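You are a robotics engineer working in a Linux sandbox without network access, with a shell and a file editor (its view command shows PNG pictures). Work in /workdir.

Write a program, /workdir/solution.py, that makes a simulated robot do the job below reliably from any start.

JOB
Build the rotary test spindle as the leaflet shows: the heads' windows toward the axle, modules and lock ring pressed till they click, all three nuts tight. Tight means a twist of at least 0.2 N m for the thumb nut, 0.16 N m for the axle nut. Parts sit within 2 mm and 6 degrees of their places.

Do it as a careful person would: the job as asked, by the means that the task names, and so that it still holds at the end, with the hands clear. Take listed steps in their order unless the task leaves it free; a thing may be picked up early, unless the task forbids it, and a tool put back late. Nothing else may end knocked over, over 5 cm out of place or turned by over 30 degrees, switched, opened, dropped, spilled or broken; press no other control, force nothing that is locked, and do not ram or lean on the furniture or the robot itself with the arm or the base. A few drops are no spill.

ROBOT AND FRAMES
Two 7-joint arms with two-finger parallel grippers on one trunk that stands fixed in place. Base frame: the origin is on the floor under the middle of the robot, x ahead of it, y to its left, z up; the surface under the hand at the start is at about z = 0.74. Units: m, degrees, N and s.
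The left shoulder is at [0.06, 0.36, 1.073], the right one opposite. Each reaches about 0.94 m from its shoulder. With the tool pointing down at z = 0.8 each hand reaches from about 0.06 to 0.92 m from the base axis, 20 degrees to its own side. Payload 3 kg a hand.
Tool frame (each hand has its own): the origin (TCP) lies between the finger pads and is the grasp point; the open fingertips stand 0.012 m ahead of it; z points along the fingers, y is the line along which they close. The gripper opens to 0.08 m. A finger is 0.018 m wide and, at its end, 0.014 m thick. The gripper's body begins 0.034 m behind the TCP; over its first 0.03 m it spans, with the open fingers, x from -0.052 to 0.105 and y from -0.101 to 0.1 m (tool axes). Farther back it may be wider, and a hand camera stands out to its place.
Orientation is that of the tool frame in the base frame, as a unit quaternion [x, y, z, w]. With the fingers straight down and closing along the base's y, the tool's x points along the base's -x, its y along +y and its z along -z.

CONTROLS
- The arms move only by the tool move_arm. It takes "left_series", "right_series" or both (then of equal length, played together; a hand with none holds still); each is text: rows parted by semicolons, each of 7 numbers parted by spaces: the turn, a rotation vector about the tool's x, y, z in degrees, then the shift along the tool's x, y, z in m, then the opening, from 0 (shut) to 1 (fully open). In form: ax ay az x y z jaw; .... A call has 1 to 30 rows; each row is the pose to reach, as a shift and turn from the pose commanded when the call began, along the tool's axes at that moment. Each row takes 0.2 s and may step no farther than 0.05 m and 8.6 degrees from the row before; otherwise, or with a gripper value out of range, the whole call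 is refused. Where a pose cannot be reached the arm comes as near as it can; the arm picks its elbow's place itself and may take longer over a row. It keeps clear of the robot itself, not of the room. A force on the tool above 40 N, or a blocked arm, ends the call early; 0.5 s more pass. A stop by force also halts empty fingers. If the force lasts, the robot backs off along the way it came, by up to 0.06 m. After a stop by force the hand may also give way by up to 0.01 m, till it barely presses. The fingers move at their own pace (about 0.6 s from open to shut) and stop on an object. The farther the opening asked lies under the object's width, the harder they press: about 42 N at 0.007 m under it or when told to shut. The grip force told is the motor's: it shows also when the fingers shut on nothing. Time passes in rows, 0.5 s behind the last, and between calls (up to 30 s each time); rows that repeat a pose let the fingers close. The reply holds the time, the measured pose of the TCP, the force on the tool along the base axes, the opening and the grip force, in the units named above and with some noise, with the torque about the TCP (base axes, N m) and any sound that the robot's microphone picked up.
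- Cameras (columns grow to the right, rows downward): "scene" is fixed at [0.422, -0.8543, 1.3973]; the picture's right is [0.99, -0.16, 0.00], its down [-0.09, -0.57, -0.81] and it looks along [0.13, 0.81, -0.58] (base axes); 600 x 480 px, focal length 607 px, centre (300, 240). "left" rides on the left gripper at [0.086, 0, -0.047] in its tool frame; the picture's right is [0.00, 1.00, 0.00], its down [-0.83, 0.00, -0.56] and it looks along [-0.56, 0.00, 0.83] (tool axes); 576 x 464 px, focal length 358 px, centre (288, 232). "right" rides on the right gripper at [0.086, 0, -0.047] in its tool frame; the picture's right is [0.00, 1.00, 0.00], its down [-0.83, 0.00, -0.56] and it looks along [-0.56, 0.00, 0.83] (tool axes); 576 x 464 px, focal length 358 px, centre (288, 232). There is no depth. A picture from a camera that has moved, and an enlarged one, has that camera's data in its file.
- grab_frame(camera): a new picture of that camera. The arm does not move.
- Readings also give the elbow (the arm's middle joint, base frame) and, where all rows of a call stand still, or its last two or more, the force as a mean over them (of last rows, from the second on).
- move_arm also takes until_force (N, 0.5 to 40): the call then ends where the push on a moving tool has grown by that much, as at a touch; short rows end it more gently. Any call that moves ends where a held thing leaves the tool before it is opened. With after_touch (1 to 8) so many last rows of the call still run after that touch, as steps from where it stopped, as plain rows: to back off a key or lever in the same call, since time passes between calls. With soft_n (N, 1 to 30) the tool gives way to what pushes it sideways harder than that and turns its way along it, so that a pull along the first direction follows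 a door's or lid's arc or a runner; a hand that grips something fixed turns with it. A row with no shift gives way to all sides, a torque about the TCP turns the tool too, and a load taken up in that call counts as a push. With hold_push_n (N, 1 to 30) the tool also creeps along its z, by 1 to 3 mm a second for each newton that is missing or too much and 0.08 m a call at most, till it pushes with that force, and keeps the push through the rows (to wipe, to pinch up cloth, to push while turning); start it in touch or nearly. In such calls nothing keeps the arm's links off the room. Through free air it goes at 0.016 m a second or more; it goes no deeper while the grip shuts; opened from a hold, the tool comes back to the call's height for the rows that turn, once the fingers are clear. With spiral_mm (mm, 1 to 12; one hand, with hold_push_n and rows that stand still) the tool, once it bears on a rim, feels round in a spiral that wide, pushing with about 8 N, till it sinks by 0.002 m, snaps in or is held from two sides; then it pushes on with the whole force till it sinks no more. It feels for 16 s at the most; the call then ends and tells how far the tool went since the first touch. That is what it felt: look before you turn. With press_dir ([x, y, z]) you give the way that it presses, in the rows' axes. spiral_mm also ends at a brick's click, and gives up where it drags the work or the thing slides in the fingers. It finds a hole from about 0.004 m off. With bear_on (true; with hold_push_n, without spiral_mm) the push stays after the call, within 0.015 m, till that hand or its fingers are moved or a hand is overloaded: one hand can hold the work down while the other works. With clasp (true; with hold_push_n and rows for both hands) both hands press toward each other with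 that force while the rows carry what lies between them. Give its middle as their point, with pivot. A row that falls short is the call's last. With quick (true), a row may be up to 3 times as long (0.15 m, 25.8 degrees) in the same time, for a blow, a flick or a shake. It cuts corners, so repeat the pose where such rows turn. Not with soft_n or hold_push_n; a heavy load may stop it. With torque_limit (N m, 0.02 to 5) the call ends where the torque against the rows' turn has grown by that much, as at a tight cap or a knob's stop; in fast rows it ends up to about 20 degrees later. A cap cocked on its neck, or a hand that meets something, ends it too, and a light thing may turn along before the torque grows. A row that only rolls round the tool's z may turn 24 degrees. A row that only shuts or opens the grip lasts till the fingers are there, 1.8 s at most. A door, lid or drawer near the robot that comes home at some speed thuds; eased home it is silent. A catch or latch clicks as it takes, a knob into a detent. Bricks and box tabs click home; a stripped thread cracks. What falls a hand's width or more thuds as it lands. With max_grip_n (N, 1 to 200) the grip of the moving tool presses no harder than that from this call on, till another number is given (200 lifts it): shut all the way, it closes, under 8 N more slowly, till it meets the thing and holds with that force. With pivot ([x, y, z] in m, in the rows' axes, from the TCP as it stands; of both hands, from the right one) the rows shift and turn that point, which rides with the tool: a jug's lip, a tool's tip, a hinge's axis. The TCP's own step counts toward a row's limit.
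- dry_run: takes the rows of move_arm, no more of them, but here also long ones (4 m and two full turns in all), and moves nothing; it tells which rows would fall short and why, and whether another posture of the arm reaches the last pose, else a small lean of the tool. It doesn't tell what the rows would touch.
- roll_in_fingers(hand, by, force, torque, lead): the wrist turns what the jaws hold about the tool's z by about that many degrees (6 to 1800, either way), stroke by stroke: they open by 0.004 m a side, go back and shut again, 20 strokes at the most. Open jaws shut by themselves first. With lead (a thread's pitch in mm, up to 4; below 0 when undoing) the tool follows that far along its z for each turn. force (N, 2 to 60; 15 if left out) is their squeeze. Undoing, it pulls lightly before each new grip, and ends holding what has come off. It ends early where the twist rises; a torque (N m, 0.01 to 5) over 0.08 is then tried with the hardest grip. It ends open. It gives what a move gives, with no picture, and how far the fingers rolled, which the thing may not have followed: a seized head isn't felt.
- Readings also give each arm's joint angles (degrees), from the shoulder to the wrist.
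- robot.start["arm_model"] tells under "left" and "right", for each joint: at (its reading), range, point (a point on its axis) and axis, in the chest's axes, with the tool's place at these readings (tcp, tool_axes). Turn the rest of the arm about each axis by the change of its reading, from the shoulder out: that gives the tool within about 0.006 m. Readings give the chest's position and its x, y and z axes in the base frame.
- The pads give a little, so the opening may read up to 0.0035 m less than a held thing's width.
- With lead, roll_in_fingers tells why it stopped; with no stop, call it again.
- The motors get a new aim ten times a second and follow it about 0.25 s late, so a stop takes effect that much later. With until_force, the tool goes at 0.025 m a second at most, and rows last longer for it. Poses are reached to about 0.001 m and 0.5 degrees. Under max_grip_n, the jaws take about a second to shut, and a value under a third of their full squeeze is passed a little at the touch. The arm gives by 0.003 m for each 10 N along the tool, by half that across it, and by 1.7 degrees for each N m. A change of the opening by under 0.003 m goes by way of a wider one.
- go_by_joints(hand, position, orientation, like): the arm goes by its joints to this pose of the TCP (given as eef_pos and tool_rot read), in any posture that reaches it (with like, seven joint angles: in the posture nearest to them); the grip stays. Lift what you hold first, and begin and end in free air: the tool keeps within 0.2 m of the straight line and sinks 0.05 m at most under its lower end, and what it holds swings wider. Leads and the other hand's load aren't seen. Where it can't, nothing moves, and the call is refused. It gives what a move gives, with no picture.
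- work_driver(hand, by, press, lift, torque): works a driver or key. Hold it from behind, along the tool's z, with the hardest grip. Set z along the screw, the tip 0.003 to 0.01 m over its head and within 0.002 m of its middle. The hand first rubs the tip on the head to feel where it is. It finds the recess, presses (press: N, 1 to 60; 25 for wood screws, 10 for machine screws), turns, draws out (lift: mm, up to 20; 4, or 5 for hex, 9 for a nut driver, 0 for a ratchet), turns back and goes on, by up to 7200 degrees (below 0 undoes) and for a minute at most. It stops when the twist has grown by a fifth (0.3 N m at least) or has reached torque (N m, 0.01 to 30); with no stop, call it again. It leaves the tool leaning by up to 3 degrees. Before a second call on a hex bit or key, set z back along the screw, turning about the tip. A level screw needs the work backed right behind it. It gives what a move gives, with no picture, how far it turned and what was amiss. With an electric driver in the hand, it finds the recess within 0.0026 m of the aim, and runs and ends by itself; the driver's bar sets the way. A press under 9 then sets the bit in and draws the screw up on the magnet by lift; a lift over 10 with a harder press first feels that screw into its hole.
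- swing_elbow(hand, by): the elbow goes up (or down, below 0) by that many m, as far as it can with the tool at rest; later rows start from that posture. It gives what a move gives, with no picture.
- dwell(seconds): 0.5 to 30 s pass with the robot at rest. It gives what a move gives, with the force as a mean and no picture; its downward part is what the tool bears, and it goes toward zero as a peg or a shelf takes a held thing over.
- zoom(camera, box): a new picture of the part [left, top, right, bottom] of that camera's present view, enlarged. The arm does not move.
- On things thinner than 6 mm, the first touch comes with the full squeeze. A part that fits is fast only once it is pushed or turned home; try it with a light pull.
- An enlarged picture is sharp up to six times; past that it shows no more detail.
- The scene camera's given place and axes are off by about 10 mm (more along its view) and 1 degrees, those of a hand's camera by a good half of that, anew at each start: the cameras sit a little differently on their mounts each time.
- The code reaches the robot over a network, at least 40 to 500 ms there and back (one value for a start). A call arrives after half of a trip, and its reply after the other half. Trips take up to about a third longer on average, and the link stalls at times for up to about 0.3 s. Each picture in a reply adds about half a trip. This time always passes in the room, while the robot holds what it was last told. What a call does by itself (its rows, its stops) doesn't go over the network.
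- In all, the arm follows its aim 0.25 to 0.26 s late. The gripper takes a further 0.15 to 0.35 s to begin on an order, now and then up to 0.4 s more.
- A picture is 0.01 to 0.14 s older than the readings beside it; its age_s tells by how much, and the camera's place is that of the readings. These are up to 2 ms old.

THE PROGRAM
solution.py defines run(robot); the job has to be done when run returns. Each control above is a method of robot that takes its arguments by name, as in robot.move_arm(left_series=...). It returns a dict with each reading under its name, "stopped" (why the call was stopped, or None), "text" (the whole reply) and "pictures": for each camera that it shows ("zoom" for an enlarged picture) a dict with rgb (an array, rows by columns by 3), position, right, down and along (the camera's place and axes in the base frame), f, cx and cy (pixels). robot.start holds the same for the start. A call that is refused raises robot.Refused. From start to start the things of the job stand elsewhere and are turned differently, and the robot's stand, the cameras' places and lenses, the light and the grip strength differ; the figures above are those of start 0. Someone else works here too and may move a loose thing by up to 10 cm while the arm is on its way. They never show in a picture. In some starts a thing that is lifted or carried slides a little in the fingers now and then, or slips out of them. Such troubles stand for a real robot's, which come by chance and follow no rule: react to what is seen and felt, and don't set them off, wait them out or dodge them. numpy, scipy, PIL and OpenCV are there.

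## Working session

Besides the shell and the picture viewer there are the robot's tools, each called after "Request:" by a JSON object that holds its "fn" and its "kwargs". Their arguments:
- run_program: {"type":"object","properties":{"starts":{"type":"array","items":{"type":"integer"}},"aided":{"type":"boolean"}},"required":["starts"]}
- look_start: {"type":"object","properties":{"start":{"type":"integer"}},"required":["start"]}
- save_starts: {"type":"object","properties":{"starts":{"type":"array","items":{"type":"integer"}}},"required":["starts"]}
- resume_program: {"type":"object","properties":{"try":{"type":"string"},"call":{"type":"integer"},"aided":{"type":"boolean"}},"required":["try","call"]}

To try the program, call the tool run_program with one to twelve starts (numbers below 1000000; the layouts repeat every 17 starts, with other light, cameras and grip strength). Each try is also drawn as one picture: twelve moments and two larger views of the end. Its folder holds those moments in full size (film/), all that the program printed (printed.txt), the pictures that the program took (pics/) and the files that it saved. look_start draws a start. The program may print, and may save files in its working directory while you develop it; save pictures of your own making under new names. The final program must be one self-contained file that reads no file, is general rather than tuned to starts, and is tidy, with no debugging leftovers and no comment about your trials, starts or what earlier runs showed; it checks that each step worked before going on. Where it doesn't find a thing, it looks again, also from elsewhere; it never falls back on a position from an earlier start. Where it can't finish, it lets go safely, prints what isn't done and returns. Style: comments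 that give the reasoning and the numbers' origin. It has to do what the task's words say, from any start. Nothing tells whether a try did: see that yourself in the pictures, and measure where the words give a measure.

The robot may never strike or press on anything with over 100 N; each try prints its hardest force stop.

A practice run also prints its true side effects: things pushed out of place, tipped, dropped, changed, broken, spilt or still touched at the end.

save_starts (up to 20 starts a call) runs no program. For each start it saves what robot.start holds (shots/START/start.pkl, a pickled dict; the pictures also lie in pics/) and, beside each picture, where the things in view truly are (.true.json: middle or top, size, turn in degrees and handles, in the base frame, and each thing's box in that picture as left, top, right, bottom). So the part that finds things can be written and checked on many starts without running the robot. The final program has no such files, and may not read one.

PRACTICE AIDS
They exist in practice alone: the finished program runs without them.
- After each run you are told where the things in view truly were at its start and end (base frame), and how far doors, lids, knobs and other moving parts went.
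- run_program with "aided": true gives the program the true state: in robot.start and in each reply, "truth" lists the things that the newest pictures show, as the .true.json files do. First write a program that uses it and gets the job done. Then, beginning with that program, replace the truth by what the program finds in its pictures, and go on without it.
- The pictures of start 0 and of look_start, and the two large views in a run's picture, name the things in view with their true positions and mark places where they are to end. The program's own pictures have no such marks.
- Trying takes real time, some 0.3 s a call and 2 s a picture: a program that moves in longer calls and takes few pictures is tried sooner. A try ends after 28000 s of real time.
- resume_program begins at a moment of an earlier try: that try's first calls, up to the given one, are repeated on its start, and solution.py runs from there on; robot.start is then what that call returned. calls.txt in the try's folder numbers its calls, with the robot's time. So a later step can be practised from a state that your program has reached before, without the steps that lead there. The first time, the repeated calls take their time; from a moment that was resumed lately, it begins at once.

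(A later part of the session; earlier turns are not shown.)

```bash
cd /workdir && cat src/g_work.py src/h_hand.py
```

```text
# ------------------------------------------------------------------------- getting about and looking round

class Workplace:
    """Both arms, and how they get to know the bench."""

    # Tool places from which a hand's camera covers its half of the bench, about 0.3 m above it.
    LOOKOUTS = ((0.40, 0.46, 1.03), (0.66, 0.44, 1.03), (0.66, 0.14, 1.03), (0.40, 0.15, 1.03), (0.54, 0.02, 1.05))

    def __init__(self, robot):
        self.arms = [Arm(robot, side) for side in ("left", "right")]
        self.bench = None
        self.rounds = 0

    def travel(self, arm, goal, load=NO_LOAD):
        way = free_way(self.bench, arm, goal, load) if self.bench else [at_height(arm.pose, goal[2, 3]), goal]
        arm.move(*way, step=0.03 if len(load) else arm.STEP)

    def park(self, arm):
        if apart(arm.pose, arm.rest) > 0.02:
            self.travel(arm, arm.rest)
        if arm.twisted:
            arm.untwist()

    def give_way_to(self, arm):
        """Only one arm at a time is over the bench."""
        for other in self.arms:
            if other is not arm or other.twisted:
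                self.park(other)

    def overviews(self, arm):
        """Pictures of this arm's half of the bench; each round looks from somewhat elsewhere."""
        self.give_way_to(arm)
        arm.opening = OPEN
        shift, yaw = ((0, 0), (0.03, 20), (-0.03, -20))[self.rounds % 3]
        views = []
        for x, y, z in self.LOOKOUTS:
            self.travel(arm, pointing_down((x, (y + shift) * arm.sign, z), yaw * arm.sign, -12))
            views.append(arm.look())
            keep("survey", views[-1])
        return views

    def close_views(self, place):
        """Pictures of a place from up to three sides, taken at 0.2 m."""
        arm = max(self.arms, key=lambda arm: arm.sign * place[1] - 0.3 * length(arm.pose[:3, 3] - place))
        self.give_way_to(arm)
        arm.opening = OPEN
        views = {}
        for yaw, lean in itertools.product((-110, 0, 100, 50, -55), (-10, 15)):
            tool = pointing_down(place, arm.bearing(place) + yaw * arm.sign, lean) @ frame(-apply(CAMERA, UP * 0.2))
            if len(views) < 3 and yaw not in views and arm.reaches(tool) and not self.bench.near_leaflet(apply(tool, HAND_POINTS)):
                self.travel(arm, tool)
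                views[yaw] = arm.look(place, 0.08)
                keep("close", views[yaw])
        return list(views.values())

    @staticmethod
    def find_plate(views, z):
        score, plate = max((search_all_over(view, PLATE, z, range(0, 360, 4)) for view in views), key=lambda pair: pair[0])
        if score < 0.4:
            raise Trouble("the base plate was not found")
        return plate

    def feel_plate(self, arm, plate):
        """The plate's height, by a touch on its free corner."""
        spot = apply(plate, (-0.052, 0.07, TIPS))
        tool = min((pointing_down(spot, yaw_of(plate) + yaw) for yaw in (-45, 135)), key=arm.strain)
        arm.opening = 0.004
        arm.move(shifted(tool, UP * 0.1), shifted(tool, UP * 0.015))
        if not arm.feel(shifted(tool, -UP * 0.01)):
            raise Trouble("the base plate is not where it was seen")
        z = arm.pose[2, 3] - TIPS
        arm.move(shifted(tool, UP * 0.12))
        return z

    def find_mount(self, arm, far, z):
        """Measures the arm's camera on the plate; z is the plate's height, if it has been felt yet."""
        plate = self.find_plate(far, z or BENCH_HEIGHT + PLATE_THICK)
        near = []
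        facing = flat(plate[:3, 3], arm.bearing(plate[:3, 3]))
        for yaw, tilt in ((-90, 0), (-30, 20), (30, -20), (90, 0)):
            arm.move(facing @ frame(turn=(tilt, 0, 0)) @ pointing_down((-0.03, 0, 0.15), yaw))
            near.append(arm.look())
        mount, plate = calibrate(near, plate, CAMERA, (24, 16, 10, 6, 4))
        if min(agreement([view], PLATE, plate, MM) for view in near) < 0.5:
            raise Trouble("the views of the base plate don't agree")
        plate = at_height(plate, z or self.feel_plate(arm, plate))
        arm.mount, plate = calibrate(near + far, plate, mount, (16, 10, 6, 4, 3, 2, 2), rise=FIXED)
        note("cal", arm.side, plate[:3, 3] * 1e3, yaw_of(plate), (arm.mount - CAMERA)[:3, 3] * 1e3, np.array([agreement([view], PLATE, plate) for view in near]), agreement(near[:1], FINGERTIPS, near[0].tool))
        return plate

    def first_survey(self):
        """Measures both cameras and finds everything on the bench."""
        views, plate = [], None
        for arm in self.arms:
            far = self.overviews(arm)
            plate = self.find_mount(arm, far, None if plate is None else plate[2, 3])
            views += far
        self.bench = Bench(plate)
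        self.bench.find_all(views)

    def survey_again(self, kind, last_seen):
        """Maps the bench anew, and looks closely at whatever could be a part of this kind that has gone astray."""
        bench = self.bench
        self.rounds += 1
        views = [view for arm in sorted(self.arms, key=lambda arm: -apart(arm.pose, arm.rest)) for view in self.overviews(arm)]
        if not (bench.follow_plate(views) or bench.follow_plate(views, self.find_plate(views, bench.plate[2, 3]))):
            raise Trouble("the base plate was not found")
        known = [part for part in bench.loose if part.kind is kind]
        missing = bench.find_all(views).count(kind)
        # From afar a part that has fallen over may pass for upright, so none in a new place is trusted yet.
        new = [part for part in bench.loose if part.kind is kind and all(apart(part.pose, old.pose) > 4 * MM for old in known)]
        bench.loose = [part for part in bench.loose if part not in new]
        missing += len(new)
        odd = bench.odd_places(views, kind) + [np.r_[last_seen[:2], bench.z + 0.014]]
        visited = []
        for place in [part.middle for part in new] + sorted(odd, key=lambda place: max(length((place - last_seen)[:2]), 0.12)):
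            if missing and len(visited) < 6 and all(length(place - other) > 0.03 for other in visited):
                visited.append(place)
                views = self.close_views(place)
                part = views and bench.recognise(views, kind, place)
                if part:
                    bench.loose.append(part)
                    missing -= 1


# ------------------------------------------------------------------------- handling one part

class Handling:
    """One arm's dealings with one part, from taking it up to letting it go."""

    HOVER = 0.035       # over a part's guide: room for a look at the plate, and for a part that has slid down
    STROKE = 135        # a nut is turned between this wrist angle and its opposite
    PITCH = 1 * MM      # of the M6 threads

    def __init__(self, place, step, plan):
        self.place, self.bench, self.step, self.plan = place, place.bench, step, plan
        self.arm, self.part, self.kind = plan.arm, plan.part, step.kind
        self.held = None            # the part's pose in the tool frame, while it is in the fingers
        self.first_sight = 0.0      # how well it showed there
        self.fast = False           # whether its latch has clicked or its nut is tight

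    def trouble(self, what):
        return Trouble(f"the {self.kind.name} {what}")

    def look_at_part(self, margin):
        return self.arm.look(self.part.middle, self.kind.shape.radius + margin)

    # ---- taking it up

    def above_part(self, room):
        """The pose for gripping, drawn back upward (square to the closing line) till the fingertips have this room."""
        tool = self.part.pose @ self.plan.grip.tool
        away = UP - tool[2, 1] * tool[:3, 1]
        top = apply(self.part.pose, self.kind.corners)[:, 2].max()
        return shifted(tool, away / away[2] * (top + room - apply(tool, finger_points(self.arm.opening))[:, 2].min()))

    def sight(self, view, radius):
        before = self.part.pose
        found = self.part.locate(view, radius)
        note("seen", self.kind.name, self.part.agreement([view]), (self.part.pose - before)[:3, 3] * 1e3, self.part.pose[:3, 3] * 1e3, yaw_of(self.part.pose))
        keep("seen", view, self.part)
        if not found:
            raise self.trouble("is not where it was")

    def take(self):
        arm, part = self.arm, self.part
        self.place.give_way_to(arm)
        arm.opening = min(OPEN, self.plan.grip.span + 0.03)
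        self.place.travel(arm, self.above_part(0.06))
        self.sight(arm.look(), 0.02)
        self.plan = best_plan(self.bench, [arm], part, self.step)
        if not self.plan:
            raise self.trouble("is out of reach")
        arm.opening = self.plan.take.opening
        self.place.travel(arm, self.above_part(0.01))
        self.sight(self.look_at_part(0.01), 0.004)
        tool = part.pose @ self.plan.grip.tool
        if length(turn_of(inverse(tool) @ arm.pose)) > 10:
            raise self.trouble("has been turned")
        arm.feel(tool, 4)
        if apart(arm.pose, tool) > 2.5 * MM:
            raise self.trouble("could not be got between the fingers")
        arm.set_fingers(0)
        # The pads give, so the opening reads up to 3.5 mm too little.
        if not -4 * MM < arm.width - self.plan.grip.width < 2 * MM:
            raise self.trouble("is not in the fingers as meant")
        self.bench.loose.remove(part)
        self.held = self.plan.grip.held

    def measure_hold(self):
        """Finds just how it sits in the fingers; tells whether that could be seen."""
        view, grip, before = self.look_at_part(0.006), self.plan.grip, self.part.pose
        # The fingers have centred and squared it, and it still stands on the floor: only its place along them is open.
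        axes = flat((*(view.tool @ self.held)[:2, 3], before[2, 3]), yaw_of(view.tool))
        pose = shifted(axes, axes[:3, 0] * (axes[:3, 0] @ (before - axes)[:3, 3])) @ flat((0, 0, 0), -grip.yaw)
        self.part.pose = fit([view], self.kind.shape, pose, (10, 6, 4, 3), (1, 0.3, FIXED, FIXED, FIXED, FIXED), axes)
        self.held, self.first_sight = inverse(view.tool) @ self.part.pose, self.part.agreement([view])
        note("held", self.held[:3, 3] * 1e3, self.first_sight, "width", self.arm.width * 1e3, self.arm.side, "lean", grip.lean)
        keep("shut", view, self.part)
        return self.first_sight > 0.45

    def comes_loose(self, by=0.01):
        """Pulls lightly upward; tells whether the part came along."""
        before = self.arm.pose
        return not self.arm.feel(shifted(self.arm.aim.pose, UP * by), 5) and self.height(before) > 0.4 * by

    def carry(self, tool):
        self.place.travel(self.arm, tool, apply(self.held, self.kind.points))
        self.check_grip()

    def check_grip(self):
        self.part.pose = self.arm.pose @ self.held
        if self.arm.width < 4 * MM:
            self.held = None
            raise self.trouble("has slipped out of the fingers")

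    def sits_true(self):
        """Whether it still sits in the fingers well enough for fitting. A slide straight down is allowed for."""
        view = self.look_at_part(0.008)
        shape, before = self.kind.shape, view.tool @ self.held
        spare = self.kind.height - self.kind.tips - self.plan.grip.rise - 4 * MM
        poses = [fit([view], shape, shifted(before, -UP * slide), (8, 5, 3), (FIXED, FIXED, 2, FIXED, FIXED, FIXED))
                 for slide in np.arange(0, max(spare, MM), MM)]
        self.part.pose = max(poses, key=lambda pose: evidence([view], shape, pose))
        if apart(self.part.pose, before) > 0.6 * MM:
            self.held = inverse(view.tool) @ self.part.pose
        note("carried", (self.part.pose - before)[2, 3] * 1e3, self.part.agreement([view]) / self.first_sight, self.arm.width * 1e3)
        keep("carried", view, self.part)
        return self.part.agreement([view]) > 0.68 * self.first_sight

    # ---- letting it go

    def let_go(self, opening):
        self.arm.relax()
        self.arm.set_fingers(opening)
        self.held = None
        self.arm.move(shifted(self.arm.aim.pose, UP * 0.05))

    def resting_places(self):
        """Stances for setting it down on the bare bench and how it would then lie, the best first."""
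        arm, grip, kind = self.arm, self.plan.grip, self.kind
        for spot in self.bench.free_spots(kind, arm.pose[:3, 3]):
            options = []
            for yaw in range(0, 360, 30):
                put, settled = (self.bench.lying(kind, spot, pointing_down(spot, yaw, lean) @ grip.held)
                                for lean in (grip.put_lean, grip.lean - grip.tilt))
                stance = Stance(self.bench, arm, self.part, grip, shifted(put @ inverse(grip.held), UP * 0.004))
                if stance.cost < np.inf:
                    options.append((stance, settled))
            yield from sorted(options, key=lambda option: option[0].cost)

    def set_aside(self):
        """Sets it down where it can be taken anew, if possible so that the next grip leads straight on."""
        best = (np.inf, None, None)
        for stance, settled in itertools.islice(self.resting_places(), 20):
            then = best_plan(self.bench, self.place.arms, Part(self.kind, settled), self.step)
            best = min(best, (then.cost if then else 1000, stance, settled), key=lambda option: option[0])
            if then and (then.put or self.plan.grip.tilt and abs(then.grip.tilt) < abs(self.plan.grip.tilt)):
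                break
        _, stance, settled = best
        if not stance:
            raise self.trouble("has no room on the bench")
        note("STAGE", settled[:3, 3], self.plan.grip.lean, self.plan.grip.tilt)
        self.carry(shifted(stance.tool, UP * 0.04))
        self.arm.feel(shifted(stance.tool, -UP * 0.012))
        self.check_grip()
        self.part.pose = settled
        self.bench.loose.append(self.part)
        self.let_go(stance.opening)

    # ---- fitting it

    def line_up(self, at_seat):
        """Brings it over its seat, unless it is there already; gives the tool's pose for when it is home."""
        arm, bench, step = self.arm, self.bench, self.step
        yaw = yaw_of((arm.pose if at_seat else self.plan.put.tool) @ self.held) - yaw_of(bench.plate @ step.seat)
        if self.kind.period:
            yaw -= wrap(yaw, self.kind.period)
        if not at_seat:
            if step.torque:
                yaw += self.STROKE - arm.wrist_turn(self.plan.put.tool)
            self.carry(shifted(bench.plate @ step.seat @ flat((0, 0, 0), yaw) @ inverse(self.held), UP * (step.depth + self.HOVER)))
            if not self.sits_true():
                return None
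        view = arm.look()
        view.hiding += self.part.solids()
        keep("over", view, self.part)
        if not bench.follow_plate([view]):
            raise Trouble("the base plate is not where it was")
        home = bench.seat_of(step, [view]) @ flat((0, 0, 0), yaw) @ inverse(self.held)
        if not at_seat and arm.feel(shifted(home, UP * (step.depth + 3 * MM)), step=5 * MM):
            raise self.trouble("met something over its seat")
        return home

    @property
    def clicked(self):
        return self.step.clicks and self.arm.clicks > 0

    def height(self, home):
        return self.arm.pose[2, 3] - home[2, 3]

    def insert(self, home):
        """Lowers it into its guide. Where it lands on a rim, it is rubbed round in widening circles till it drops."""
        arm, lowest = self.arm, home[2, 3] - 3 * MM
        arm.feel(at_height(home, lowest), step=2 * MM)
        note("landed", (arm.pose - home)[:3, 3] * 1e3, arm.force)
        # The arm may stand a millimetre off its aim; the circles make up for that.
        middle = (arm.aim.pose + 0.7 * (home - arm.unloaded))[:2, 3]
        radii = [0.6, 0.9, 0.5, 1.3, 1.0, 1.7, 2.2]
        tries = 0
        while self.height(home) > self.step.caught and not self.clicked:
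            if tries == len(radii):
                raise self.trouble("did not find its guide")
            before = self.height(home)
            arm.rub(middle, radii[tries] * MM)
            note("rubbed", radii[tries], (arm.pose - home)[:3, 3] * 1e3, arm.force)
            self.check_grip()
            tries += 1
            if self.height(home) < before - 2 * MM:     # it is through one rim, and may come on another
                middle, tries = middle + (arm.GIVE * arm.force)[:2], 0
                if arm.force[2] < 2:
                    arm.feel(at_height(arm.aim.pose, lowest), step=2 * MM)
                    note("landed", (arm.pose - home)[:3, 3] * 1e3, arm.force)

    def press(self, home):
        """Presses it home; one with a latch harder each time, but no more once it has clicked."""
        arm = self.arm
        for force in (6, 16, 24, 30) if self.step.clicks else (6,):
            if not self.clicked:
                arm.push(force, [arm.aim.pose] * 6)
                note("pressed", (arm.pose - home)[:3, 3] * 1e3, arm.force)
        if self.step.clicks and not self.clicked:
            raise self.trouble("did not click")

    def stroke(self, home, start, end, pace, torque):
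        """Grips the nut anew with the wrist at `start` and turns it on; tells whether the twist rose to the torque."""
        arm = self.arm
        place = (*(arm.aim.pose[:2, 3] + (arm.GIVE * arm.force)[:2] / 2), home[2, 3] + self.PITCH * (start - end) / 360)
        arm.set_fingers(self.plan.grip.width + 0.01)
        arm.move(pointing_down(place, yaw_of(arm.aim.pose)))
        arm.send(arm.rolled(start, 23))
        arm.aim.correct(arm.pose)
        arm.set_fingers(0)
        self.check_grip()
        reached = arm.send(arm.rolled(end, pace, self.PITCH), torque_limit=round(torque, 3))
        note("rolled", start - arm.wrist_turn(arm.pose), reached, torque, (arm.pose - home)[:3, 3] * 1e3, arm.force, arm.width * 1e3)
        return reached

    def screw(self, home):
        """Starts a nut on its thread, runs it down and tightens it."""
        arm, torque = self.arm, self.step.torque
        for _ in range(3):
            arm.push(3, arm.rolled(-self.STROKE, 15))
            started = not self.comes_loose(4 * MM)
            note("started", started, (arm.pose - home)[:3, 3] * 1e3, arm.force)
            if started:
                break
            arm.push(3, arm.rolled(self.STROKE, 15))
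        else:
            raise self.trouble("did not take the thread")
        arm.relax()
        # Each new grip is a quarter turn off the last, so that the fingers centre the nut both ways in turn.
        # The thread is about nine such strokes long.
        if not any(self.stroke(home, self.STROKE, -self.STROKE, 23, 0.6 * torque) for _ in range(16)):
            raise self.trouble("did not come to its seat")
        # It gets half as much again as is asked. Weak fingers slip before that; then a tenth more must show.
        for share in (1.5, 1.5, 1.1, 1.5, 1.1, 1.1):
            now = arm.wrist_turn(arm.aim.pose)
            start = now + 90 if now + 90 < self.STROKE else now - 90
            if self.stroke(home, start, start - 90, 6, share * torque):
                return
        raise self.trouble("did not get tight")

    def build_in(self):
        """Takes the part and fits it; tells whether it did so, or only set it aside for a better grip."""
        arm, step = self.arm, self.step
        self.take()
        at_seat = self.bench.over_seat(step, self.part.pose)
        direct = self.plan.put and self.measure_hold()
        if not (direct and at_seat) and not self.comes_loose():
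            raise self.trouble("is caught on something")
        home = self.line_up(at_seat) if direct else None
        if home is None:
            self.set_aside()
            return False
        checkpoint_over(self, home)
        arm.clicks = 0
        self.insert(home)
        if step.torque:
            self.screw(home)
        else:
            self.press(home)
        self.fast = True
        self.let_go(self.plan.put.opening)
        return True

    def back_off(self):
        """Frees the hand after a mishap: a part that is still held is set aside, unless it has got fast."""
        arm = self.arm
        arm.relax()
        if self.held is not None and arm.opening == 0 and arm.width > 4 * MM:
            if self.comes_loose(0.045):
                self.set_aside()
                return
            arm.relax()
        self.held = None
        if arm.opening == 0:
            arm.set_fingers(arm.width + 0.006)
        arm.move(at_height(arm.aim.pose, max(arm.pose[2, 3], self.bench.z + 0.11)), step=0.02)
```

```bash
cd /workdir && cat src/i_job.py dev/wrap.py dev/mk.py dev/sub.py dev/sum.py dev/ba.py dev/kv.py
```

```text
# ------------------------------------------------------------------------- the job

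class Job:
    ATTEMPTS = 12       # for each part, those included in which it is only set down elsewhere

    def __init__(self, robot):
        self.place = Workplace(robot)
        self.handling = None

    def survey(self):
        for rounds in range(3):
            try:
                self.place.rounds = rounds
                return self.place.first_survey()
            except Trouble as trouble:
                print(f"Looking again, as {trouble}.")
        raise Trouble("the bench could not be made out")

    def choose(self, step):
        """The plan for the handiest loose part of the step's kind; one that lies on the plate goes first."""
        bench = self.place.bench
        parts = [part for part in bench.loose if part.kind is step.kind]
        plans = [plan for part in parts if (plan := best_plan(bench, self.place.arms, part, step))]
        if not plans:
            raise Trouble(f"no {step.kind.name} {'can be got at' if parts else 'was found'}")
        return min(plans, key=lambda plan: (bench.floor_at(plan.part.middle) < bench.plate[2, 3], plan.cost))

    def check_seat(self, step, views):
        """Enters the part on the step's seat as built or, if it is not home yet, as loose; gives it, or None."""
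        bench = self.place.bench
        bench.follow_plate(views)
        part = bench.at_seat(step, views)
        keep("built", views[0], part)
        if part:
            fast = self.handling.fast or not (step.clicks or step.torque)
            seat = bench.plate @ step.seat
            if fast and part.pose[2, 3] < seat[2, 3] + 1.7 * MM:
                part.pose = at_height(part.pose, seat[2, 3]) if part.kind is HEAD else seat
                bench.built.append(part)
            else:
                bench.loose.append(part)
        return part

    def recover(self, step):
        """Frees the hand and finds out how things stand after a mishap."""
        place, handling = self.place, self.handling
        last_seen = seat = (place.bench.plate @ step.seat)[:3, 3]
        if handling:
            if handling.held is not None:
                handling.part.pose = handling.arm.pose @ handling.held
            last_seen = handling.part.middle
            place.bench.loose = [part for part in place.bench.loose if part is not handling.part]
            handling.arm.mishaps.append(handling.arm.aim.pose)
            handling.back_off()
            if handling.part not in place.bench.loose and length((last_seen - seat)[:2]) < 0.03:
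                if self.check_seat(step, place.close_views(seat)):
                    return
        place.survey_again(step.kind, last_seen)

    def do(self, step):
        bench = self.place.bench
        before, trouble = len(bench.built), None
        for arm in self.place.arms:
            arm.mishaps = []
        for _ in range(self.ATTEMPTS):
            try:
                if trouble:
                    self.recover(step)
                self.handling = trouble = None
                checkpoint(self, step.kind.name)
                if len(bench.built) == before:
                    self.handling = Handling(self.place, step, self.choose(step))
                    if self.handling.build_in() and not self.check_seat(step, [self.handling.arm.look()]):
                        raise self.handling.trouble("does not show on its seat")
                if len(bench.built) > before:
                    return
            except Trouble as mishap:
                trouble = mishap
                note("TROUBLE", trouble)
                print(f"Trying again, as {trouble}.")
        raise trouble or Trouble(f"the {step.kind.name} could not be gripped for fitting")

    def stand_clear(self):
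        """Leaves nothing in the fingers, and takes both hands away from the work."""
        for _ in range(3):
            try:
                if self.handling:
                    self.handling.back_off()
                for arm in self.place.arms:
                    self.place.park(arm)
                return
            except Trouble as trouble:
                print(f"The hands are not clear yet, as {trouble}.")


def run(robot):
    job = resumed(robot) or Job(robot)
    try:
        if not job.place.bench:
            job.survey()
        for step in STEPS[len(job.place.bench.built):]:
            job.do(step)
    except Trouble as trouble:
        print(f"Stopped, as {trouble}.")
    job.stand_clear()
    undone = STEPS[len(job.place.bench.built) if job.place.bench else 0:]
    print("Not fitted: " + ", ".join(step.kind.name for step in undone) + "." if undone else "The spindle is built.")


# ---- development harness
import time as _time, pickle as _pickle, traceback as _tb
_STD=('stopped','text','clock','truth','pictures','chest position','chest axes','taken')
class _Log:
    def __init__(s,robot):
        s._r=robot;s.start=robot.start;s.Refused=robot.Refused;s.n=0;s.f=open('log.txt','w');s.truth=robot.start.get('truth')
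        globals()['_LOG']=s
    def note(s,*a):
        print('   #',*a,file=s.f);s.f.flush()
    def __getattr__(s,name):
        fn=getattr(s._r,name)
        def call(**kw):
            s.n+=1
            k2={k:(('%d:'%(v.count(';')+1))+' '.join('%.4g'%(float(x)*(1e3 if 2<i<6 else 1)) for i,x in enumerate(v.split(';')[-1].split())) if k.endswith('series') else (np.round(v,3).tolist() if isinstance(v,(list,float)) else v)) for k,v in kw.items()}
            try: r=fn(**kw)
            except Exception as e:
                print(s.n,name,k2,'REFUSED',e,file=s.f);s.f.flush();raise
            if 'truth' in r: s.truth=r['truth']
            side='left' if ('left_series' in kw or kw.get('hand')=='left') else 'right' if ('right_series' in kw or kw.get('hand')=='right') else s.__dict__.get('side','left')
            s.side=side
            ex=[l for l in r['text'].split('\n') if not l.startswith(('left_','right_','chest','clock','taken')) and 'joints allow' not in l and 'of its own' not in l]
            o=''
            if side+'_eef_pos' in r:
                from scipy.spatial.transform import Rotation as _R
                M=_R.from_quat(r[side+'_tool_rot']).as_matrix()
                o='t=%s p=%s yaw=%.1f z=%s F=%s T=%s w=%.1f g=%s q=%s'%(r.get('clock'),np.round(np.array(r[side+'_eef_pos'])*1e3,1).tolist(),np.degrees(np.arctan2(-M[0,1],M[1,1])),np.degrees(M[:2,2]).round(1).tolist(),r[side+'_force'],r[side+'_ft_torque'],r[side+'_gripper_width']*1e3,r[side+'_grasp_force'],[round(q) for q in r[side+'_joint angles']])
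            print(s.n,name,' '.join('%s=%s'%(k.replace('_series',''),v) for k,v in k2.items()),'->',o.replace(', ',','),'STOP' if r['stopped'] else '',' | '.join(ex).replace("the force on the tool changed by as much as was asked; the commanded pose now lies on the row's line, as far along as the tool got",'touch'),file=s.f);s.f.flush()
            return r
        return call
np.set_printoptions(precision=2,suppress=True,linewidth=200)
def note(*a): _LOG.note(*[('%.2f'%x if isinstance(x,(float,np.floating)) else x) for x in a])
_KEPT=[];_CP={}
def keep(tag,view,part=None):
    d={k:v for k,v in view.__dict__.items() if k not in('smooth','hiding','explained')};d['rgb']=d['rgb'].astype(np.uint8)
    d['hiding']=[(p.__dict__,q) for p,q in view.hiding]
    _KEPT.append((_LOG.n,tag,d,part and part.kind.name,part and part.pose))
class _P(_pickle.Pickler):
    def persistent_id(s,o):
        if isinstance(o,_Log): return 'robot'
        if isinstance(o,Kind): return 'K'+o.name
        if o is CAMERA: return 'CCAMERA'
        if isinstance(o,type) and globals().get(o.__name__) is o and o is not Rotation: return 'C'+o.__name__
class _U(_pickle.Unpickler):
    def persistent_load(s,i):
        return _LOG if i=='robot' else globals()[i[1:]] if i[0]=='C' else [k for k in KINDS if k.name==i[1:]][0]
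def checkpoint(job,name):
    import io
    b=io.BytesIO();d=job.__dict__;globals()['_JOB']=job
    _P(b).dump(d);_CP[_LOG.n]=b.getvalue();note('=====',name,'checkpoint',_LOG.n)
def checkpoint_over(h,home): h.home=home;checkpoint(_JOB,'over')
def resumed(robot):
    if '_STATE' not in globals(): return None
    import io,base64,zlib
    job=Job.__new__(Job);job.__dict__=_U(io.BytesIO(zlib.decompress(base64.b64decode(_STATE)))).load();_LOG.n=_CALL
    return job
_run=run
def run(robot):
    t=_time.time()
    try: _run(_Log(robot))
    except Exception as e: _LOG.note(_tb.format_exc());print("DEV CRASH",repr(e))
    finally: _pickle.dump(_KEPT,open('kept.pkl','wb'));_pickle.dump(_CP,open('cp.pkl','wb'));_LOG.note('real time',round(_time.time()-t),'cpu',round(_time.process_time()))
# mk.py [rundir call]: dev build, optionally with a saved state
import sys,glob,pickle,base64,zlib
s=''.join(open(f).read() for f in sorted(glob.glob('/workdir/src/[a-z]_*.py')))
if len(sys.argv)>2:
    s+='\n_CALL=%s\n_STATE=%r\n'%(sys.argv[2],base64.b64encode(zlib.compress(pickle.load(open(f'/workdir/runs/{sys.argv[1]}/cp.pkl','rb'))[int(sys.argv[2])])))
if len(sys.argv) in(2,4): s+=open(sys.argv[-1]).read()
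s+=open('/workdir/dev/wrap.py').read()
compile(s,'solution.py','exec');open('/workdir/solution.py','w').write(s)
def sub(f,a,b):
    f='/workdir/src/'+[x for x in __import__('os').listdir('/workdir/src') if x.startswith(f+'_')][0]
    s=open(f).read();assert s.count(a)==1,(f,a,s.count(a));open(f,'w').write(s.replace(a,b))
def between(f,a,b,new):
    f='/workdir/src/'+[x for x in __import__('os').listdir('/workdir/src') if x.startswith(f+'_')][0]
    s=open(f).read();assert s.count(a)==1,(f,a,s.count(a));i=s.index(a);j=s.index(b,i+1) if b else len(s);open(f,'w').write(s[:i]+new+s[j:])
import sys,re,glob
runs=[r for a in sys.argv[1:] for r in sorted(glob.glob(f'/workdir/runs/{a}' + ('' if 'start' in a else '_*')))]
for run in runs:
    print('==',run.split('/')[-1],end='');t=''
    for l in open(f'{run}/log.txt'):
        if not l.startswith('   #'):
            m=re.search(r'heard: [^|]*',l)
            if m: print(' <%s>'%(m[0][7:].strip()),end='')
            m=re.search(r' t=(\d+)',l);t=m[1] if m else t
            if 'REFUSED' in l or 'go_by' in l: print(' <%s>'%l[:40].strip(),end='')
            if 'STOP' in l and 'touch' not in l and 'torque grew' not in l: print(' <@%s>'%(l.split()[0]),end='')
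            continue
        w=l[5:].replace('[',' ').replace(']',' ').split();f=lambda *i:','.join('%.1f'%float(w[k]) for k in i)
        if w[0]=='=====':
            if w[1]!='over': print('\n'+w[-1],w[-3][:4],end='')
        elif w[0]=='landed': print(' L'+f(3),end='')
        elif w[0]=='rubbed': print(' r'+f(4),end='')
        elif w[0]=='pressed': print(' P'+f(3),end='')
        elif w[0]=='started': print(' S'+w[1][0]+f(4),end=' ')
        elif w[0]=='rolled': print('.' if w[2]=='False' and float(w[1])>200 else ' %d%s%s'%(float(w[1]),w[2][0],w[3][2:]),end='')
        elif w[0]=='carried' and (abs(float(w[1]))>0.3 or float(w[2])<0.8): print(' C'+f(1,2),end='')
        elif w[0]=='held' and float(w[4])<0.7: print(' H'+f(4),end='')
        elif w[0]=='plate' and (float(w[6])<0.8 or max(abs(float(w[1])),abs(float(w[2])))>2.5): print(' PL'+f(1,2,6),end='')
        elif w[0]=='built': print(' B'+f(3,4),end='')
        elif w[0]=='recognised': print(' ?(%.0f,%.0f,%.0f t%.0f %s)'%(*map(float,w[3:7]),w[8]),end='')
        elif w[0]=='STAGE': print(' STAGE',end='')
        elif w[0] in('TROUBLE','real','Traceback') or w[0]=='missing' and len(w)>1: print(' !'+re.sub(r'TROUBLE (the )?|stopped in row','',' '.join(w[:14])),end='')
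    print(' sim',t)
import pickle,sys,glob,json,time
for f in sorted(glob.glob('/workdir/src/[a-z]_*.py')): exec(open(f).read())
QUIET=False
def note(*a):
    if not QUIET: print('#',*a)
def keep(*a): pass
from scipy.optimize import least_squares
sys.path.insert(0,'/workdir')
from mont import mont
np.set_printoptions(precision=3,suppress=True,linewidth=170)
def rect(v,F,x0,x1,y0,y1,res):
    X,Y=np.meshgrid(np.arange(x0,x1,res),np.arange(y0,y1,res),indexing='ij')
    q=v.project(apply(F,np.stack([X,Y,0*X],-1)*MM)).astype(np.float32)
    return np.clip(cv2.remap(v.rgb,q[...,0],q[...,1],cv2.INTER_CUBIC),0,255).astype(np.uint8)[...,::-1].copy()
def draw(v,items,k=2,reach=None):
    im=cv2.resize(v.rgb.astype(np.uint8)[...,::-1],None,fx=k,fy=k,interpolation=cv2.INTER_CUBIC)
    for shape,pose in items:
        e=shape.visible(v,pose)
        for q in v.project(apply(pose,e[:,POINT])): cv2.circle(im,tuple(int(x) for x in np.round(((q+.5)*k-.5)*16)),16,(255,0,255),-1,cv2.LINE_AA,4)
        if reach:
            for q in Match(v,shape,pose,reach).found: cv2.circle(im,tuple(int(x) for x in np.round(((q+.5)*k-.5)*16)),10,(0,255,0),-1,cv2.LINE_AA,4)
    return im
def grid(im,x0,y0,res,step=5):
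    im=im.copy();h,w=im.shape[:2]
    for x in np.arange(np.ceil(x0/step)*step,x0+h*res,step):
        r=int(round((x-x0)/res));cv2.putText(im,'%g'%x,(2,r+4),0,0.4,(0,255,255))
        for y in np.arange(np.ceil(y0/step)*step,y0+w*res,step):
            c=int(round((y-y0)/res));cv2.drawMarker(im,(c,r),(0,255,255),0,4)
    for y in np.arange(np.ceil(y0/step)*step,y0+w*res,step): cv2.putText(im,'%g'%y,(int((y-y0)/res)-8,10),0,0.4,(0,255,255))
    return im
def mnt(d,t):
    m=CAMERA@frame(turn=t);m[:3,3]+=np.array(d)*MM;return m
M1={'right':mnt([0.891,4.294,3.789],[-0.419,0.133,0.083]),'left':mnt([5.086,1.953,-2.412],[-0.168,-0.557,-0.533])}
K={k.name:k for k in KINDS}
def kept(run):
    o=[]
    for n,tag,d,name,pose in pickle.load(open(f'/workdir/runs/{run}/kept.pkl','rb')):
        v=View.__new__(View);v.__dict__.update(d);v.rgb=v.rgb.astype(np.float32);v.smooth=cv2.GaussianBlur(v.rgb,(0,0),0.7);h=[]
        for pd,q in d['hiding']:
            p=Prism.__new__(Prism);p.__dict__=pd;h.append((p,q))
        v.hiding=h;v.explained=np.zeros(v.rgb.shape[:2],np.uint8);o.append((n,tag,v,K.get(name),pose))
    return o
def label(im,t):
    im=np.ascontiguousarray(im);cv2.putText(im,t,(4,20),0,0.7,(0,0,0),4);cv2.putText(im,t,(4,20),0,0.7,(0,255,255),2);return im
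# kv.py run cols scale selectors(tag | n | a-b)
exec(open('/workdir/dev/ba.py').read())
sel=sys.argv[4:];ims=[]
for run in sys.argv[1].split(','):
  for n,tag,v,k,pose in kept(run):
    if any(s==tag or s==str(n) or (k and s==tag+':'+k.name.split()[-1]) or ('-' in s and int(s.split('-')[0])<=n<=int(s.split('-')[1])) for s in sel):
        ims.append(label(draw(v,[(k.shape,pose)] if k and 'raw' not in sel else [],1),f'{n} {tag}'))
cv2.imwrite('/workdir/v/a.jpg',mont(ims,int(sys.argv[2]),float(sys.argv[3])));print(len(ims))
```

```bash
cd /workdir && for r in runs/020_*; do echo "== $r"; grep -n -B6 "TROUBLE the .* could not be got" $r/log.txt | cut -c1-260; done | head -70
```

```text
== runs/020_start10
709-493 grab_frame camera=left ->   
710-   # seen axle nut 0.99 [-0.57  0.62 -0.  ] [779.99  53.8  740.2 ] -3.55
711-494 move_arm left=3:-0.3952 -0.1202 -0.2809 4.506 3.286 52.79 0.5 -> t=887.2 p=[781.0,54.7,780.4] yaw=-33.7 z=[0.2,0.2] F=[1.0,-0.4,-0.1] T=[0.0,0.06,0.02] w=39.9 g=0.0 q=[15,69,14,53,-15,59,-5]  
712-495 zoom camera=left box=[151.812, 234.25, 376.426, 415.189] ->   
713-   # seen axle nut 0.96 [ 1.    0.09 -0.  ] [781.    53.89 740.2 ] -3.55
714-496 move_arm left=7:0.1674 0.03494 -0.09 -0.584 -0.161 20.2 0.5 until_force=4 -> t=889.8 p=[779.1,56.0,759.9] yaw=-33.2 z=[0.1,0.1] F=[0.5,0.3,-0.5] T=[0.0,-0.02,0.0] w=39.9 g=0.1 q=[16,71,14,53,-16,58,-5]  
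715:   # TROUBLE the axle nut could not be got between the fingers
== runs/020_start15
== runs/020_start16
188-151 grab_frame camera=left ->   
189-   # seen thumb nut 0.94 [-0.07  0.14 -0.  ] [666.08 186.95 744.1 ] -16.00
190-152 move_arm left=3:-0.006419 -0.2562 -0.205 -3.497 -0.406 50.29 0.4375 -> t=304.6 p=[666.1,186.3,779.0] yaw=-55.5 z=[0.4,-0.1] F=[-0.2,0.1,0.1] T=[0.01,0.03,0.0] w=34.6 g=0.0 q=[16,40,0,108,0,32,-39]  
191-153 zoom camera=left box=[207.475, 248.032, 386.51, 392.255] ->   
192-   # seen thumb nut 0.99 [ 0.32 -0.55  0.  ] [666.39 186.4  744.1 ] -16.00
193-154 move_arm left=6:0.1156 0.1377 0.2304 -0.257 0.031 17.1 0.4375 until_force=4 -> t=306.6 p=[667.3,183.4,763.1] yaw=-55.9 z=[-0.1,-0.1] F=[0.5,-0.7,-0.7] T=[0.01,-0.02,0.01] w=34.6 g=0.1 q=[16,42,0,106,0,32,-40]  
194:   # TROUBLE the thumb nut could not be got between the fingers
--
888-645 grab_frame camera=right ->   
889-   # seen lock ring 0.90 [-0.06 -0.23  0.  ] [ 443.64 -199.91  740.1 ] -4.10
890-646 move_arm right=3:0.01375 -0.01854 -0.04086 0.394 -0.21 50.92 0.725 -> t=1147.5 p=[444.1,-199.8,774.8] yaw=65.8 z=[-0.1,0.1] F=[0.0,0.2,0.4] T=[0.02,-0.01,0.01] w=58.3 g=0.0 q=[16,19,5,151,-8,10,-37]  
891-647 zoom camera=right box=[153.543, 216.48, 443.385, 449.963] ->   
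892-   # seen lock ring 0.98 [-0.1  -0.21  0.  ] [ 443.54 -200.12  740.1 ] -4.10
893-648 move_arm right=7:0.01134 -0.006792 -0.006239 0.266 0.018 19.54 0.725 until_force=4 -> t=1150.1 p=[445.3,-200.4,752.4] yaw=65.8 z=[0.0,0.0] F=[-0.6,-0.3,0.5] T=[0.0,-0.01,0.01] w=58.3 g=0.0 q=[18,23,3,150,-9,7,-36] STOP stopped in row 7 (right hand): to
894:   # TROUBLE the lock ring could not be got between the fingers
== runs/020_start2
== runs/020_start8
== runs/020_start9
152-121 grab_frame camera=left ->   
153-   # seen thumb nut 0.93 [ 0.12 -0.5  -0.  ] [449.62 262.35 740.  ] 15.83
154-122 move_arm left=3:-0 0 -0.08374 0.96 -4.334 53.1 0.4375 -> t=222.8 p=[448.8,262.9,776.2] yaw=-54.3 z=[0.0,0.0] F=[0.1,0.2,-0.5] T=[0.03,0.0,0.03] w=34.6 g=0.0 q=[19,17,-4,154,7,9,-45]  
155-123 zoom camera=left box=[208.517, 242.514, 394.34, 392.205] ->   
156-   # seen thumb nut 1.00 [-0.13 -0.16  0.  ] [449.49 262.19 740.  ] 15.83
157-124 move_arm left=6:-0.01315 -0.03329 -0.04439 -0.544 -0.02 17.75 0.4375 until_force=4 -> t=224.6 p=[446.7,262.6,755.8] yaw=-54.3 z=[0.0,0.0] F=[0.0,0.3,1.3] T=[-0.01,0.02,0.03] w=34.6 g=0.0 q=[18,21,-2,153,8,6,-46]  
158:   # TROUBLE the thumb nut could not be got between the fingers
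--
601-447 grab_frame camera=right ->   
602-   # seen ball bearing 1.00 [1.02 0.27 0.  ] [ 464.83 -343.54  740.  ] 0.20
603-448 move_arm right=3:0.3113 0.1458 -0.4008 -2.437 2.502 51.22 0.45 -> t=751.2 p=[467.2,-341.7,769.6] yaw=50.2 z=[0.2,-0.2] F=[0.2,-0.1,0.2] T=[0.0,0.04,-0.02] w=35.8 g=0.0 q=[10,19,-5,152,10,8,-55]  
604-449 zoom camera=right box=[180.55, 249.139, 390.192, 418.017] ->   
605-   # seen ball bearing 1.00 [-0.07 -0.3   0.  ] [ 464.76 -343.85  740.  ] 0.20
606-450 move_arm right=6:-0.1475 0.1033 -0.02684 1.822 0.286 16.14 0.45 until_force=4 -> t=753.8 p=[461.9,-343.1,753.3] yaw=50.3 z=[0.2,-0.2] F=[0.7,0.0,0.1] T=[0.0,0.01,-0.01] w=35.8 g=0.1 q=[8,22,-3,152,11,5,-56]  
607:   # TROUBLE the ball bearing could not be got between the fingers
--
743-545 grab_frame camera=left ->   
744-   # seen spindle hub 0.90 [ 0.34  0.45 -0.  ] [439.28 -73.28 740.  ] -24.90
745-546 move_arm left=4:0.02863 -0.1435 0.002343 -0.131 0.364 48.76 0.5563 -> t=906.3 p=[440.4,-73.7,797.3] yaw=-94.8 z=[0.3,-0.0] F=[0.1,0.0,0.0] T=[0.0,-0.03,0.03] w=43.7 g=0.1 q=[34,32,14,120,-15,29,-36]  
746-547 zoom camera=left box=[149.516, 172.482, 440.999, 407.287] ->   
747-   # seen spindle hub 0.97 [-0.44 -0.03 -0.  ] [438.83 -73.3  740.  ] -24.90
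748-548 move_arm left=10:0.1278 0.02929 0.01848 0.1 -1.15 27.48 0.5563 until_force=4 -> t=908.9 p=[439.0,-73.6,771.9] yaw=-94.9 z=[0.1,-0.2] F=[-0.1,0.0,-0.5] T=[-0.03,0.0,0.0] w=43.7 g=0.0 q=[35,35,13,120,-16,27,-35]  
749:   # TROUBLE the spindle hub could not be got between the fingers
--
823-603 grab_frame camera=right ->   
824-   # seen code disc 0.90 [-0.14  0.09 -0.  ] [ 621.64 -308.67  744.  ] 3.36
825-604 move_arm right=3:-0.07503 -0.05843 0.002435 0.024 0.101 51.9 0.75 -> t=1002.4 p=[623.2,-305.7,775.4] yaw=53.1 z=[0.2,0.1] F=[0.3,-0.1,0.1] T=[-0.01,0.01,-0.02] w=59.9 g=0.0 q=[10,33,-4,122,5,25,-51]  
826-605 zoom camera=right box=[0.0, 0.0, 576.0, 464.0] ->   
827-   # seen code disc 0.91 [ 0.06 -0.16  0.  ] [ 621.7  -308.83  744.  ] 3.36
828-606 move_arm right=6:-0.1029 0.2047 -0.284 3.46 -0.654 16.09 0.75 until_force=4 -> t=1004.3 p=[620.9,-311.2,759.1] yaw=53.4 z=[-0.1,-0.1] F=[-0.4,0.2,0.2] T=[0.01,0.02,0.01] w=59.9 g=0.1 q=[9,35,-4,122,5,24,-52]  
829:   # TROUBLE the code disc could not be got between the fingers
```

```bash
cd /workdir && cat runs/020_start9/printed.txt | head; head -45 runs/020_start9/log.txt | grep -v grab_frame | cut -c1-330
```

```text
Looking again, as the right arm fell short of its goal.
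Looking again, as the left arm fell short of its goal.
Trying again, as the thumb nut could not be got between the fingers.
Trying again, as the interface module has been turned.
Trying again, as the ball bearing could not be got between the fingers.
Trying again, as the spindle hub could not be got between the fingers.
Trying again, as the code disc could not be got between the fingers.
Trying again, as the code disc is not where it was.
Trying again, as the code disc is not where it was.
Trying again, as the right arm fell short of its goal.
1 move_arm right=10:0 12 0 207.6 -265.9 -7.7 1 -> t=3.3 p=[398.0,-458.1,1032.2] yaw=0.1 z=[-12.1,0.1] F=[-0.2,1.6,-0.2] T=[-0.03,0.03,0.02] w=80.1 g=0.0 q=[-4,-25,-10,148,-8,69,-9]  
2 move_arm left=7:0 12 0 49.7 171 58.9 1 -> t=5.3 p=[399.8,460.8,1032.8] yaw=0.0 z=[-12.0,-0.2] F=[0.6,-0.5,-0.1] T=[-0.01,-0.01,0.01] w=79.9 g=0.0 q=[-6,-25,-8,148,-7,69,-10]  
4 move_arm left=8:0.1687 -0.1036 0.03704 -254.7 -20.5 -52.94 1 -> t=7.7 p=[659.3,438.7,1028.1] yaw=-0.1 z=[-11.8,-0.3] F=[0.2,0.4,-0.6] T=[0.01,0.03,-0.01] w=79.9 g=0.0 q=[-2,19,-5,98,0,76,-8]  
6 move_arm left=9:-0.1256 -0.1594 -0.132 -0.65 -299.2 -0.549 1 -> t=10.9 p=[660.6,144.0,1029.4] yaw=0.3 z=[-11.7,-0.3] F=[0.4,0.1,-0.3] T=[0.01,-0.02,-0.01] w=79.9 g=0.1 q=[15,25,5,89,2,78,19]  
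8 move_arm left=8:-0.2518 0.1799 0.2039 255.2 7.142 52.77 1 -> t=13.9 p=[401.7,145.1,1029.3] yaw=-0.3 z=[-11.8,0.3] F=[0.0,0.6,-0.8] T=[0.01,-0.03,0.03] w=79.9 g=0.1 q=[20,-16,10,141,9,66,24]  
10 move_arm left=7:0.2518 0.06592 -0.2039 -131.5 -124.4 -49.4 1 -> t=16.7 p=[538.8,21.6,1052.2] yaw=0.3 z=[-11.7,-0.0] F=[-0.5,0.4,-0.3] T=[0.0,-0.03,0.02] w=79.9 g=0.0 q=[21,14,13,102,4,74,33]  
12 move_arm left=17:-12.48 -6.898 120.5 -69.23 28.91 134.2 1 -> t=22.1 p=[579.5,51.2,904.5] yaw=-121.0 z=[-0.2,-0.1] F=[0.7,0.0,0.6] T=[0.06,0.02,0.02] w=79.9 g=0.1 q=[9,24,23,115,-13,44,-82]  
14 move_arm left=10:-10.6 18.06 -59.38 -51.66 0.604 8.361 1 -> t=24.8 p=[552.8,7.3,898.1] yaw=-62.2 z=[10.0,16.8] F=[0.4,-0.3,0.3] T=[0.02,0.0,0.02] w=79.9 g=0.2 q=[33,25,7,111,-30,52,-1]  
16 move_arm left=13:41.82 -0.0214 -57.41 47.62 83.41 35.25 1 -> t=28.0 p=[605.3,94.8,897.7] yaw=0.8 z=[-10.2,-16.8] F=[0.5,1.1,-0.7] T=[0.01,-0.03,-0.01] w=79.9 g=0.0 q=[10,25,12,112,20,49,7]  
18 move_arm left=10:-10.44 -18.13 -59.33 25.44 -44.63 9.214 1 -> t=30.7 p=[579.9,50.0,907.0] yaw=59.1 z=[-0.1,0.1] F=[-0.9,0.3,0.1] T=[0.03,-0.01,0.01] w=79.9 g=0.1 q=[34,22,-4,115,2,44,89]  
20 move_arm left=17:0.01552 0.009076 104.3 -32.04 44.56 123 0.05 -> t=35.0 p=[555.7,99.9,783.1] yaw=-45.3 z=[0.0,0.1] F=[0.1,0.6,-0.6] T=[-0.01,0.0,0.02] w=3.2 g=0.1 q=[19,31,8,124,-10,26,-11]  
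21 move_arm left=9:-0.06259 -0.05645 0.000727 -0.38 0.455 24.97 0.05 until_force=3.0 -> t=37.0 p=[558.3,99.7,768.2] yaw=-45.3 z=[0.0,0.1] F=[0.3,-0.1,0.8] T=[0.03,-0.02,0.01] w=3.2 g=0.1 q=[19,34,7,123,-10,24,-11] STOP stopped in row 7 (left hand): touch
22 move_arm left=3:-0.06259 -0.05645 0.000727 -0.025 0.041 -120 0.05 -> t=38.9 p=[558.7,99.6,888.8] yaw=-45.3 z=[0.1,0.1] F=[0.3,0.8,-0.4] T=[-0.01,0.0,-0.02] w=3.2 g=0.1 q=[16,18,11,125,-6,38,-14]  
   # cal left [610.03  30.13 755.9 ] 0.04 [-1.97 -4.28 -0.22] [1. 1. 1. 1.] 0.85
23 move_arm left=14:4.737 11.39 -44.94 366.6 142 -141.3 0.05 -> t=42.6 p=[401.1,460.0,1030.1] yaw=-0.1 z=[-11.8,-0.2] F=[0.2,0.5,-0.7] T=[-0.02,0.03,0.02] w=3.2 g=0.0 q=[-8,-24,-7,148,-6,68,-11]  
24 move_arm right=3:-0.05615 -0.2139 -0.2677 -1.909 -1.402 1.376 1 -> t=44.6 p=[398.8,-461.1,1030.3] yaw=0.6 z=[-12.0,-0.1] F=[0.3,0.4,0.9] T=[-0.02,0.0,0.01] w=80.1 g=0.0 q=[-4,-25,-11,148,-8,68,-10]  
26 move_arm right=8:-0.008571 -0.02734 0.07259 -254.6 20.12 -54.12 1 -> t=46.8 p=[657.4,-442.2,1034.1] yaw=0.1 z=[-12.0,0.4] F=[0.1,0.4,0.9] T=[-0.02,-0.03,-0.02] w=80.1 g=0.0 q=[-1,19,-8,97,1,76,-9]  
28 move_arm right=9:0.4441 -0.06002 0.162 -4.255 302.2 5.808 1 -> t=49.3 p=[659.8,-134.6,1022.8] yaw=-0.1 z=[-12.0,-0.2] F=[-0.2,-0.9,0.3] T=[0.02,-0.02,-0.04] w=80.1 g=0.0 q=[17,26,3,88,3,78,19]  
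29 move_arm right=12:-0.2158 -0.04799 -0.1378 254.8 -325.8 48.41 1 -> t=53.0 p=[402.9,-460.5,1032.3] yaw=0.0 z=[-11.8,-0.1] F=[-0.3,0.4,-0.3] T=[0.01,-0.02,0.02] w=80.1 g=0.0 q=[-2,-25,-13,147,-9,69,-9]  
30 move_arm left=6:4.166 -0.0143 -19.62 0.537 29.85 0.148 1 -> t=54.7 p=[399.5,489.6,1028.3] yaw=20.1 z=[-11.2,-4.2] F=[-0.7,-0.5,0.3] T=[0.01,-0.01,-0.01] w=80.0 g=0.1 q=[-12,-23,-8,146,-3,68,2]  
32 move_arm left=8:-0.04854 -0.000541 0.01754 -232.3 -107.9 -49.98 1 -> t=57.7 p=[658.2,469.6,1028.4] yaw=19.9 z=[-11.2,-4.2] F=[0.4,0.6,-0.3] T=[-0.01,-0.03,0.02] w=80.0 g=0.0 q=[-7,20,-4,97,3,76,7]  
34 move_arm left=9:-0.0255 -0.0383 0.03656 100.3 -282 20.96 1 -> t=61.0 p=[664.0,172.1,1033.0] yaw=19.9 z=[-11.2,-4.2] F=[0.6,-0.5,0.5] T=[-0.03,-0.02,0.03] w=80.0 g=0.0 q=[10,22,6,92,5,76,34]  
36 move_arm left=8:-0.0846 -0.018 -0.09968 239.5 97.38 53.88 1 -> t=64.0 p=[396.4,176.6,1022.7] yaw=19.9 z=[-11.2,-4.2] F=[0.1,0.5,-0.3] T=[0.04,-0.02,0.01] w=80.0 g=0.2 q=[15,-21,10,146,13,64,37]  
37 move_arm left=9:-8.403 0.01886 39.03 -86.14 237 -26.24 1 -> t=66.3 p=[400.4,430.0,1037.7] yaw=-20.0 z=[-11.4,4.1] F=[-1.0,-0.3,-0.5] T=[0.02,-0.03,-0.02] w=80.0 g=0.0 q=[4,-28,-12,149,-12,70,-21]  
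39 move_arm left=8:-0.0533 -0.2324 -0.04826 -246.7 70.16 -45.68 1 -> t=69.4 p=[659.4,411.1,1030.6] yaw=-19.8 z=[-10.7,4.3] F=[0.3,-0.6,0.0] T=[0.01,-0.01,0.0] w=80.0 g=0.1 q=[6,18,-11,100,-2,74,-24]  
41 move_arm left=9:0.1627 0.1438 0.1843 -100.2 -282.9 -21.28 1 -> t=71.8 p=[657.0,109.1,1026.7] yaw=-20.2 z=[-11.1,4.4] F=[1.0,0.2,-0.4] T=[-0.03,0.01,-0.03] w=80.0 g=0.0 q=[22,27,0,85,0,80,3]  
43 move_arm left=8:0.3585 -0.1673 -0.1891 240.9 -79.33 49 1 -> t=74.8 p=[403.3,118.3,1030.9] yaw=-19.7 z=[-11.3,3.8] F=[-0.3,0.0,-0.2] T=[0.02,0.0,-0.01] w=80.0 g=0.1 q=[28,-13,6,137,5,67,12]  
```

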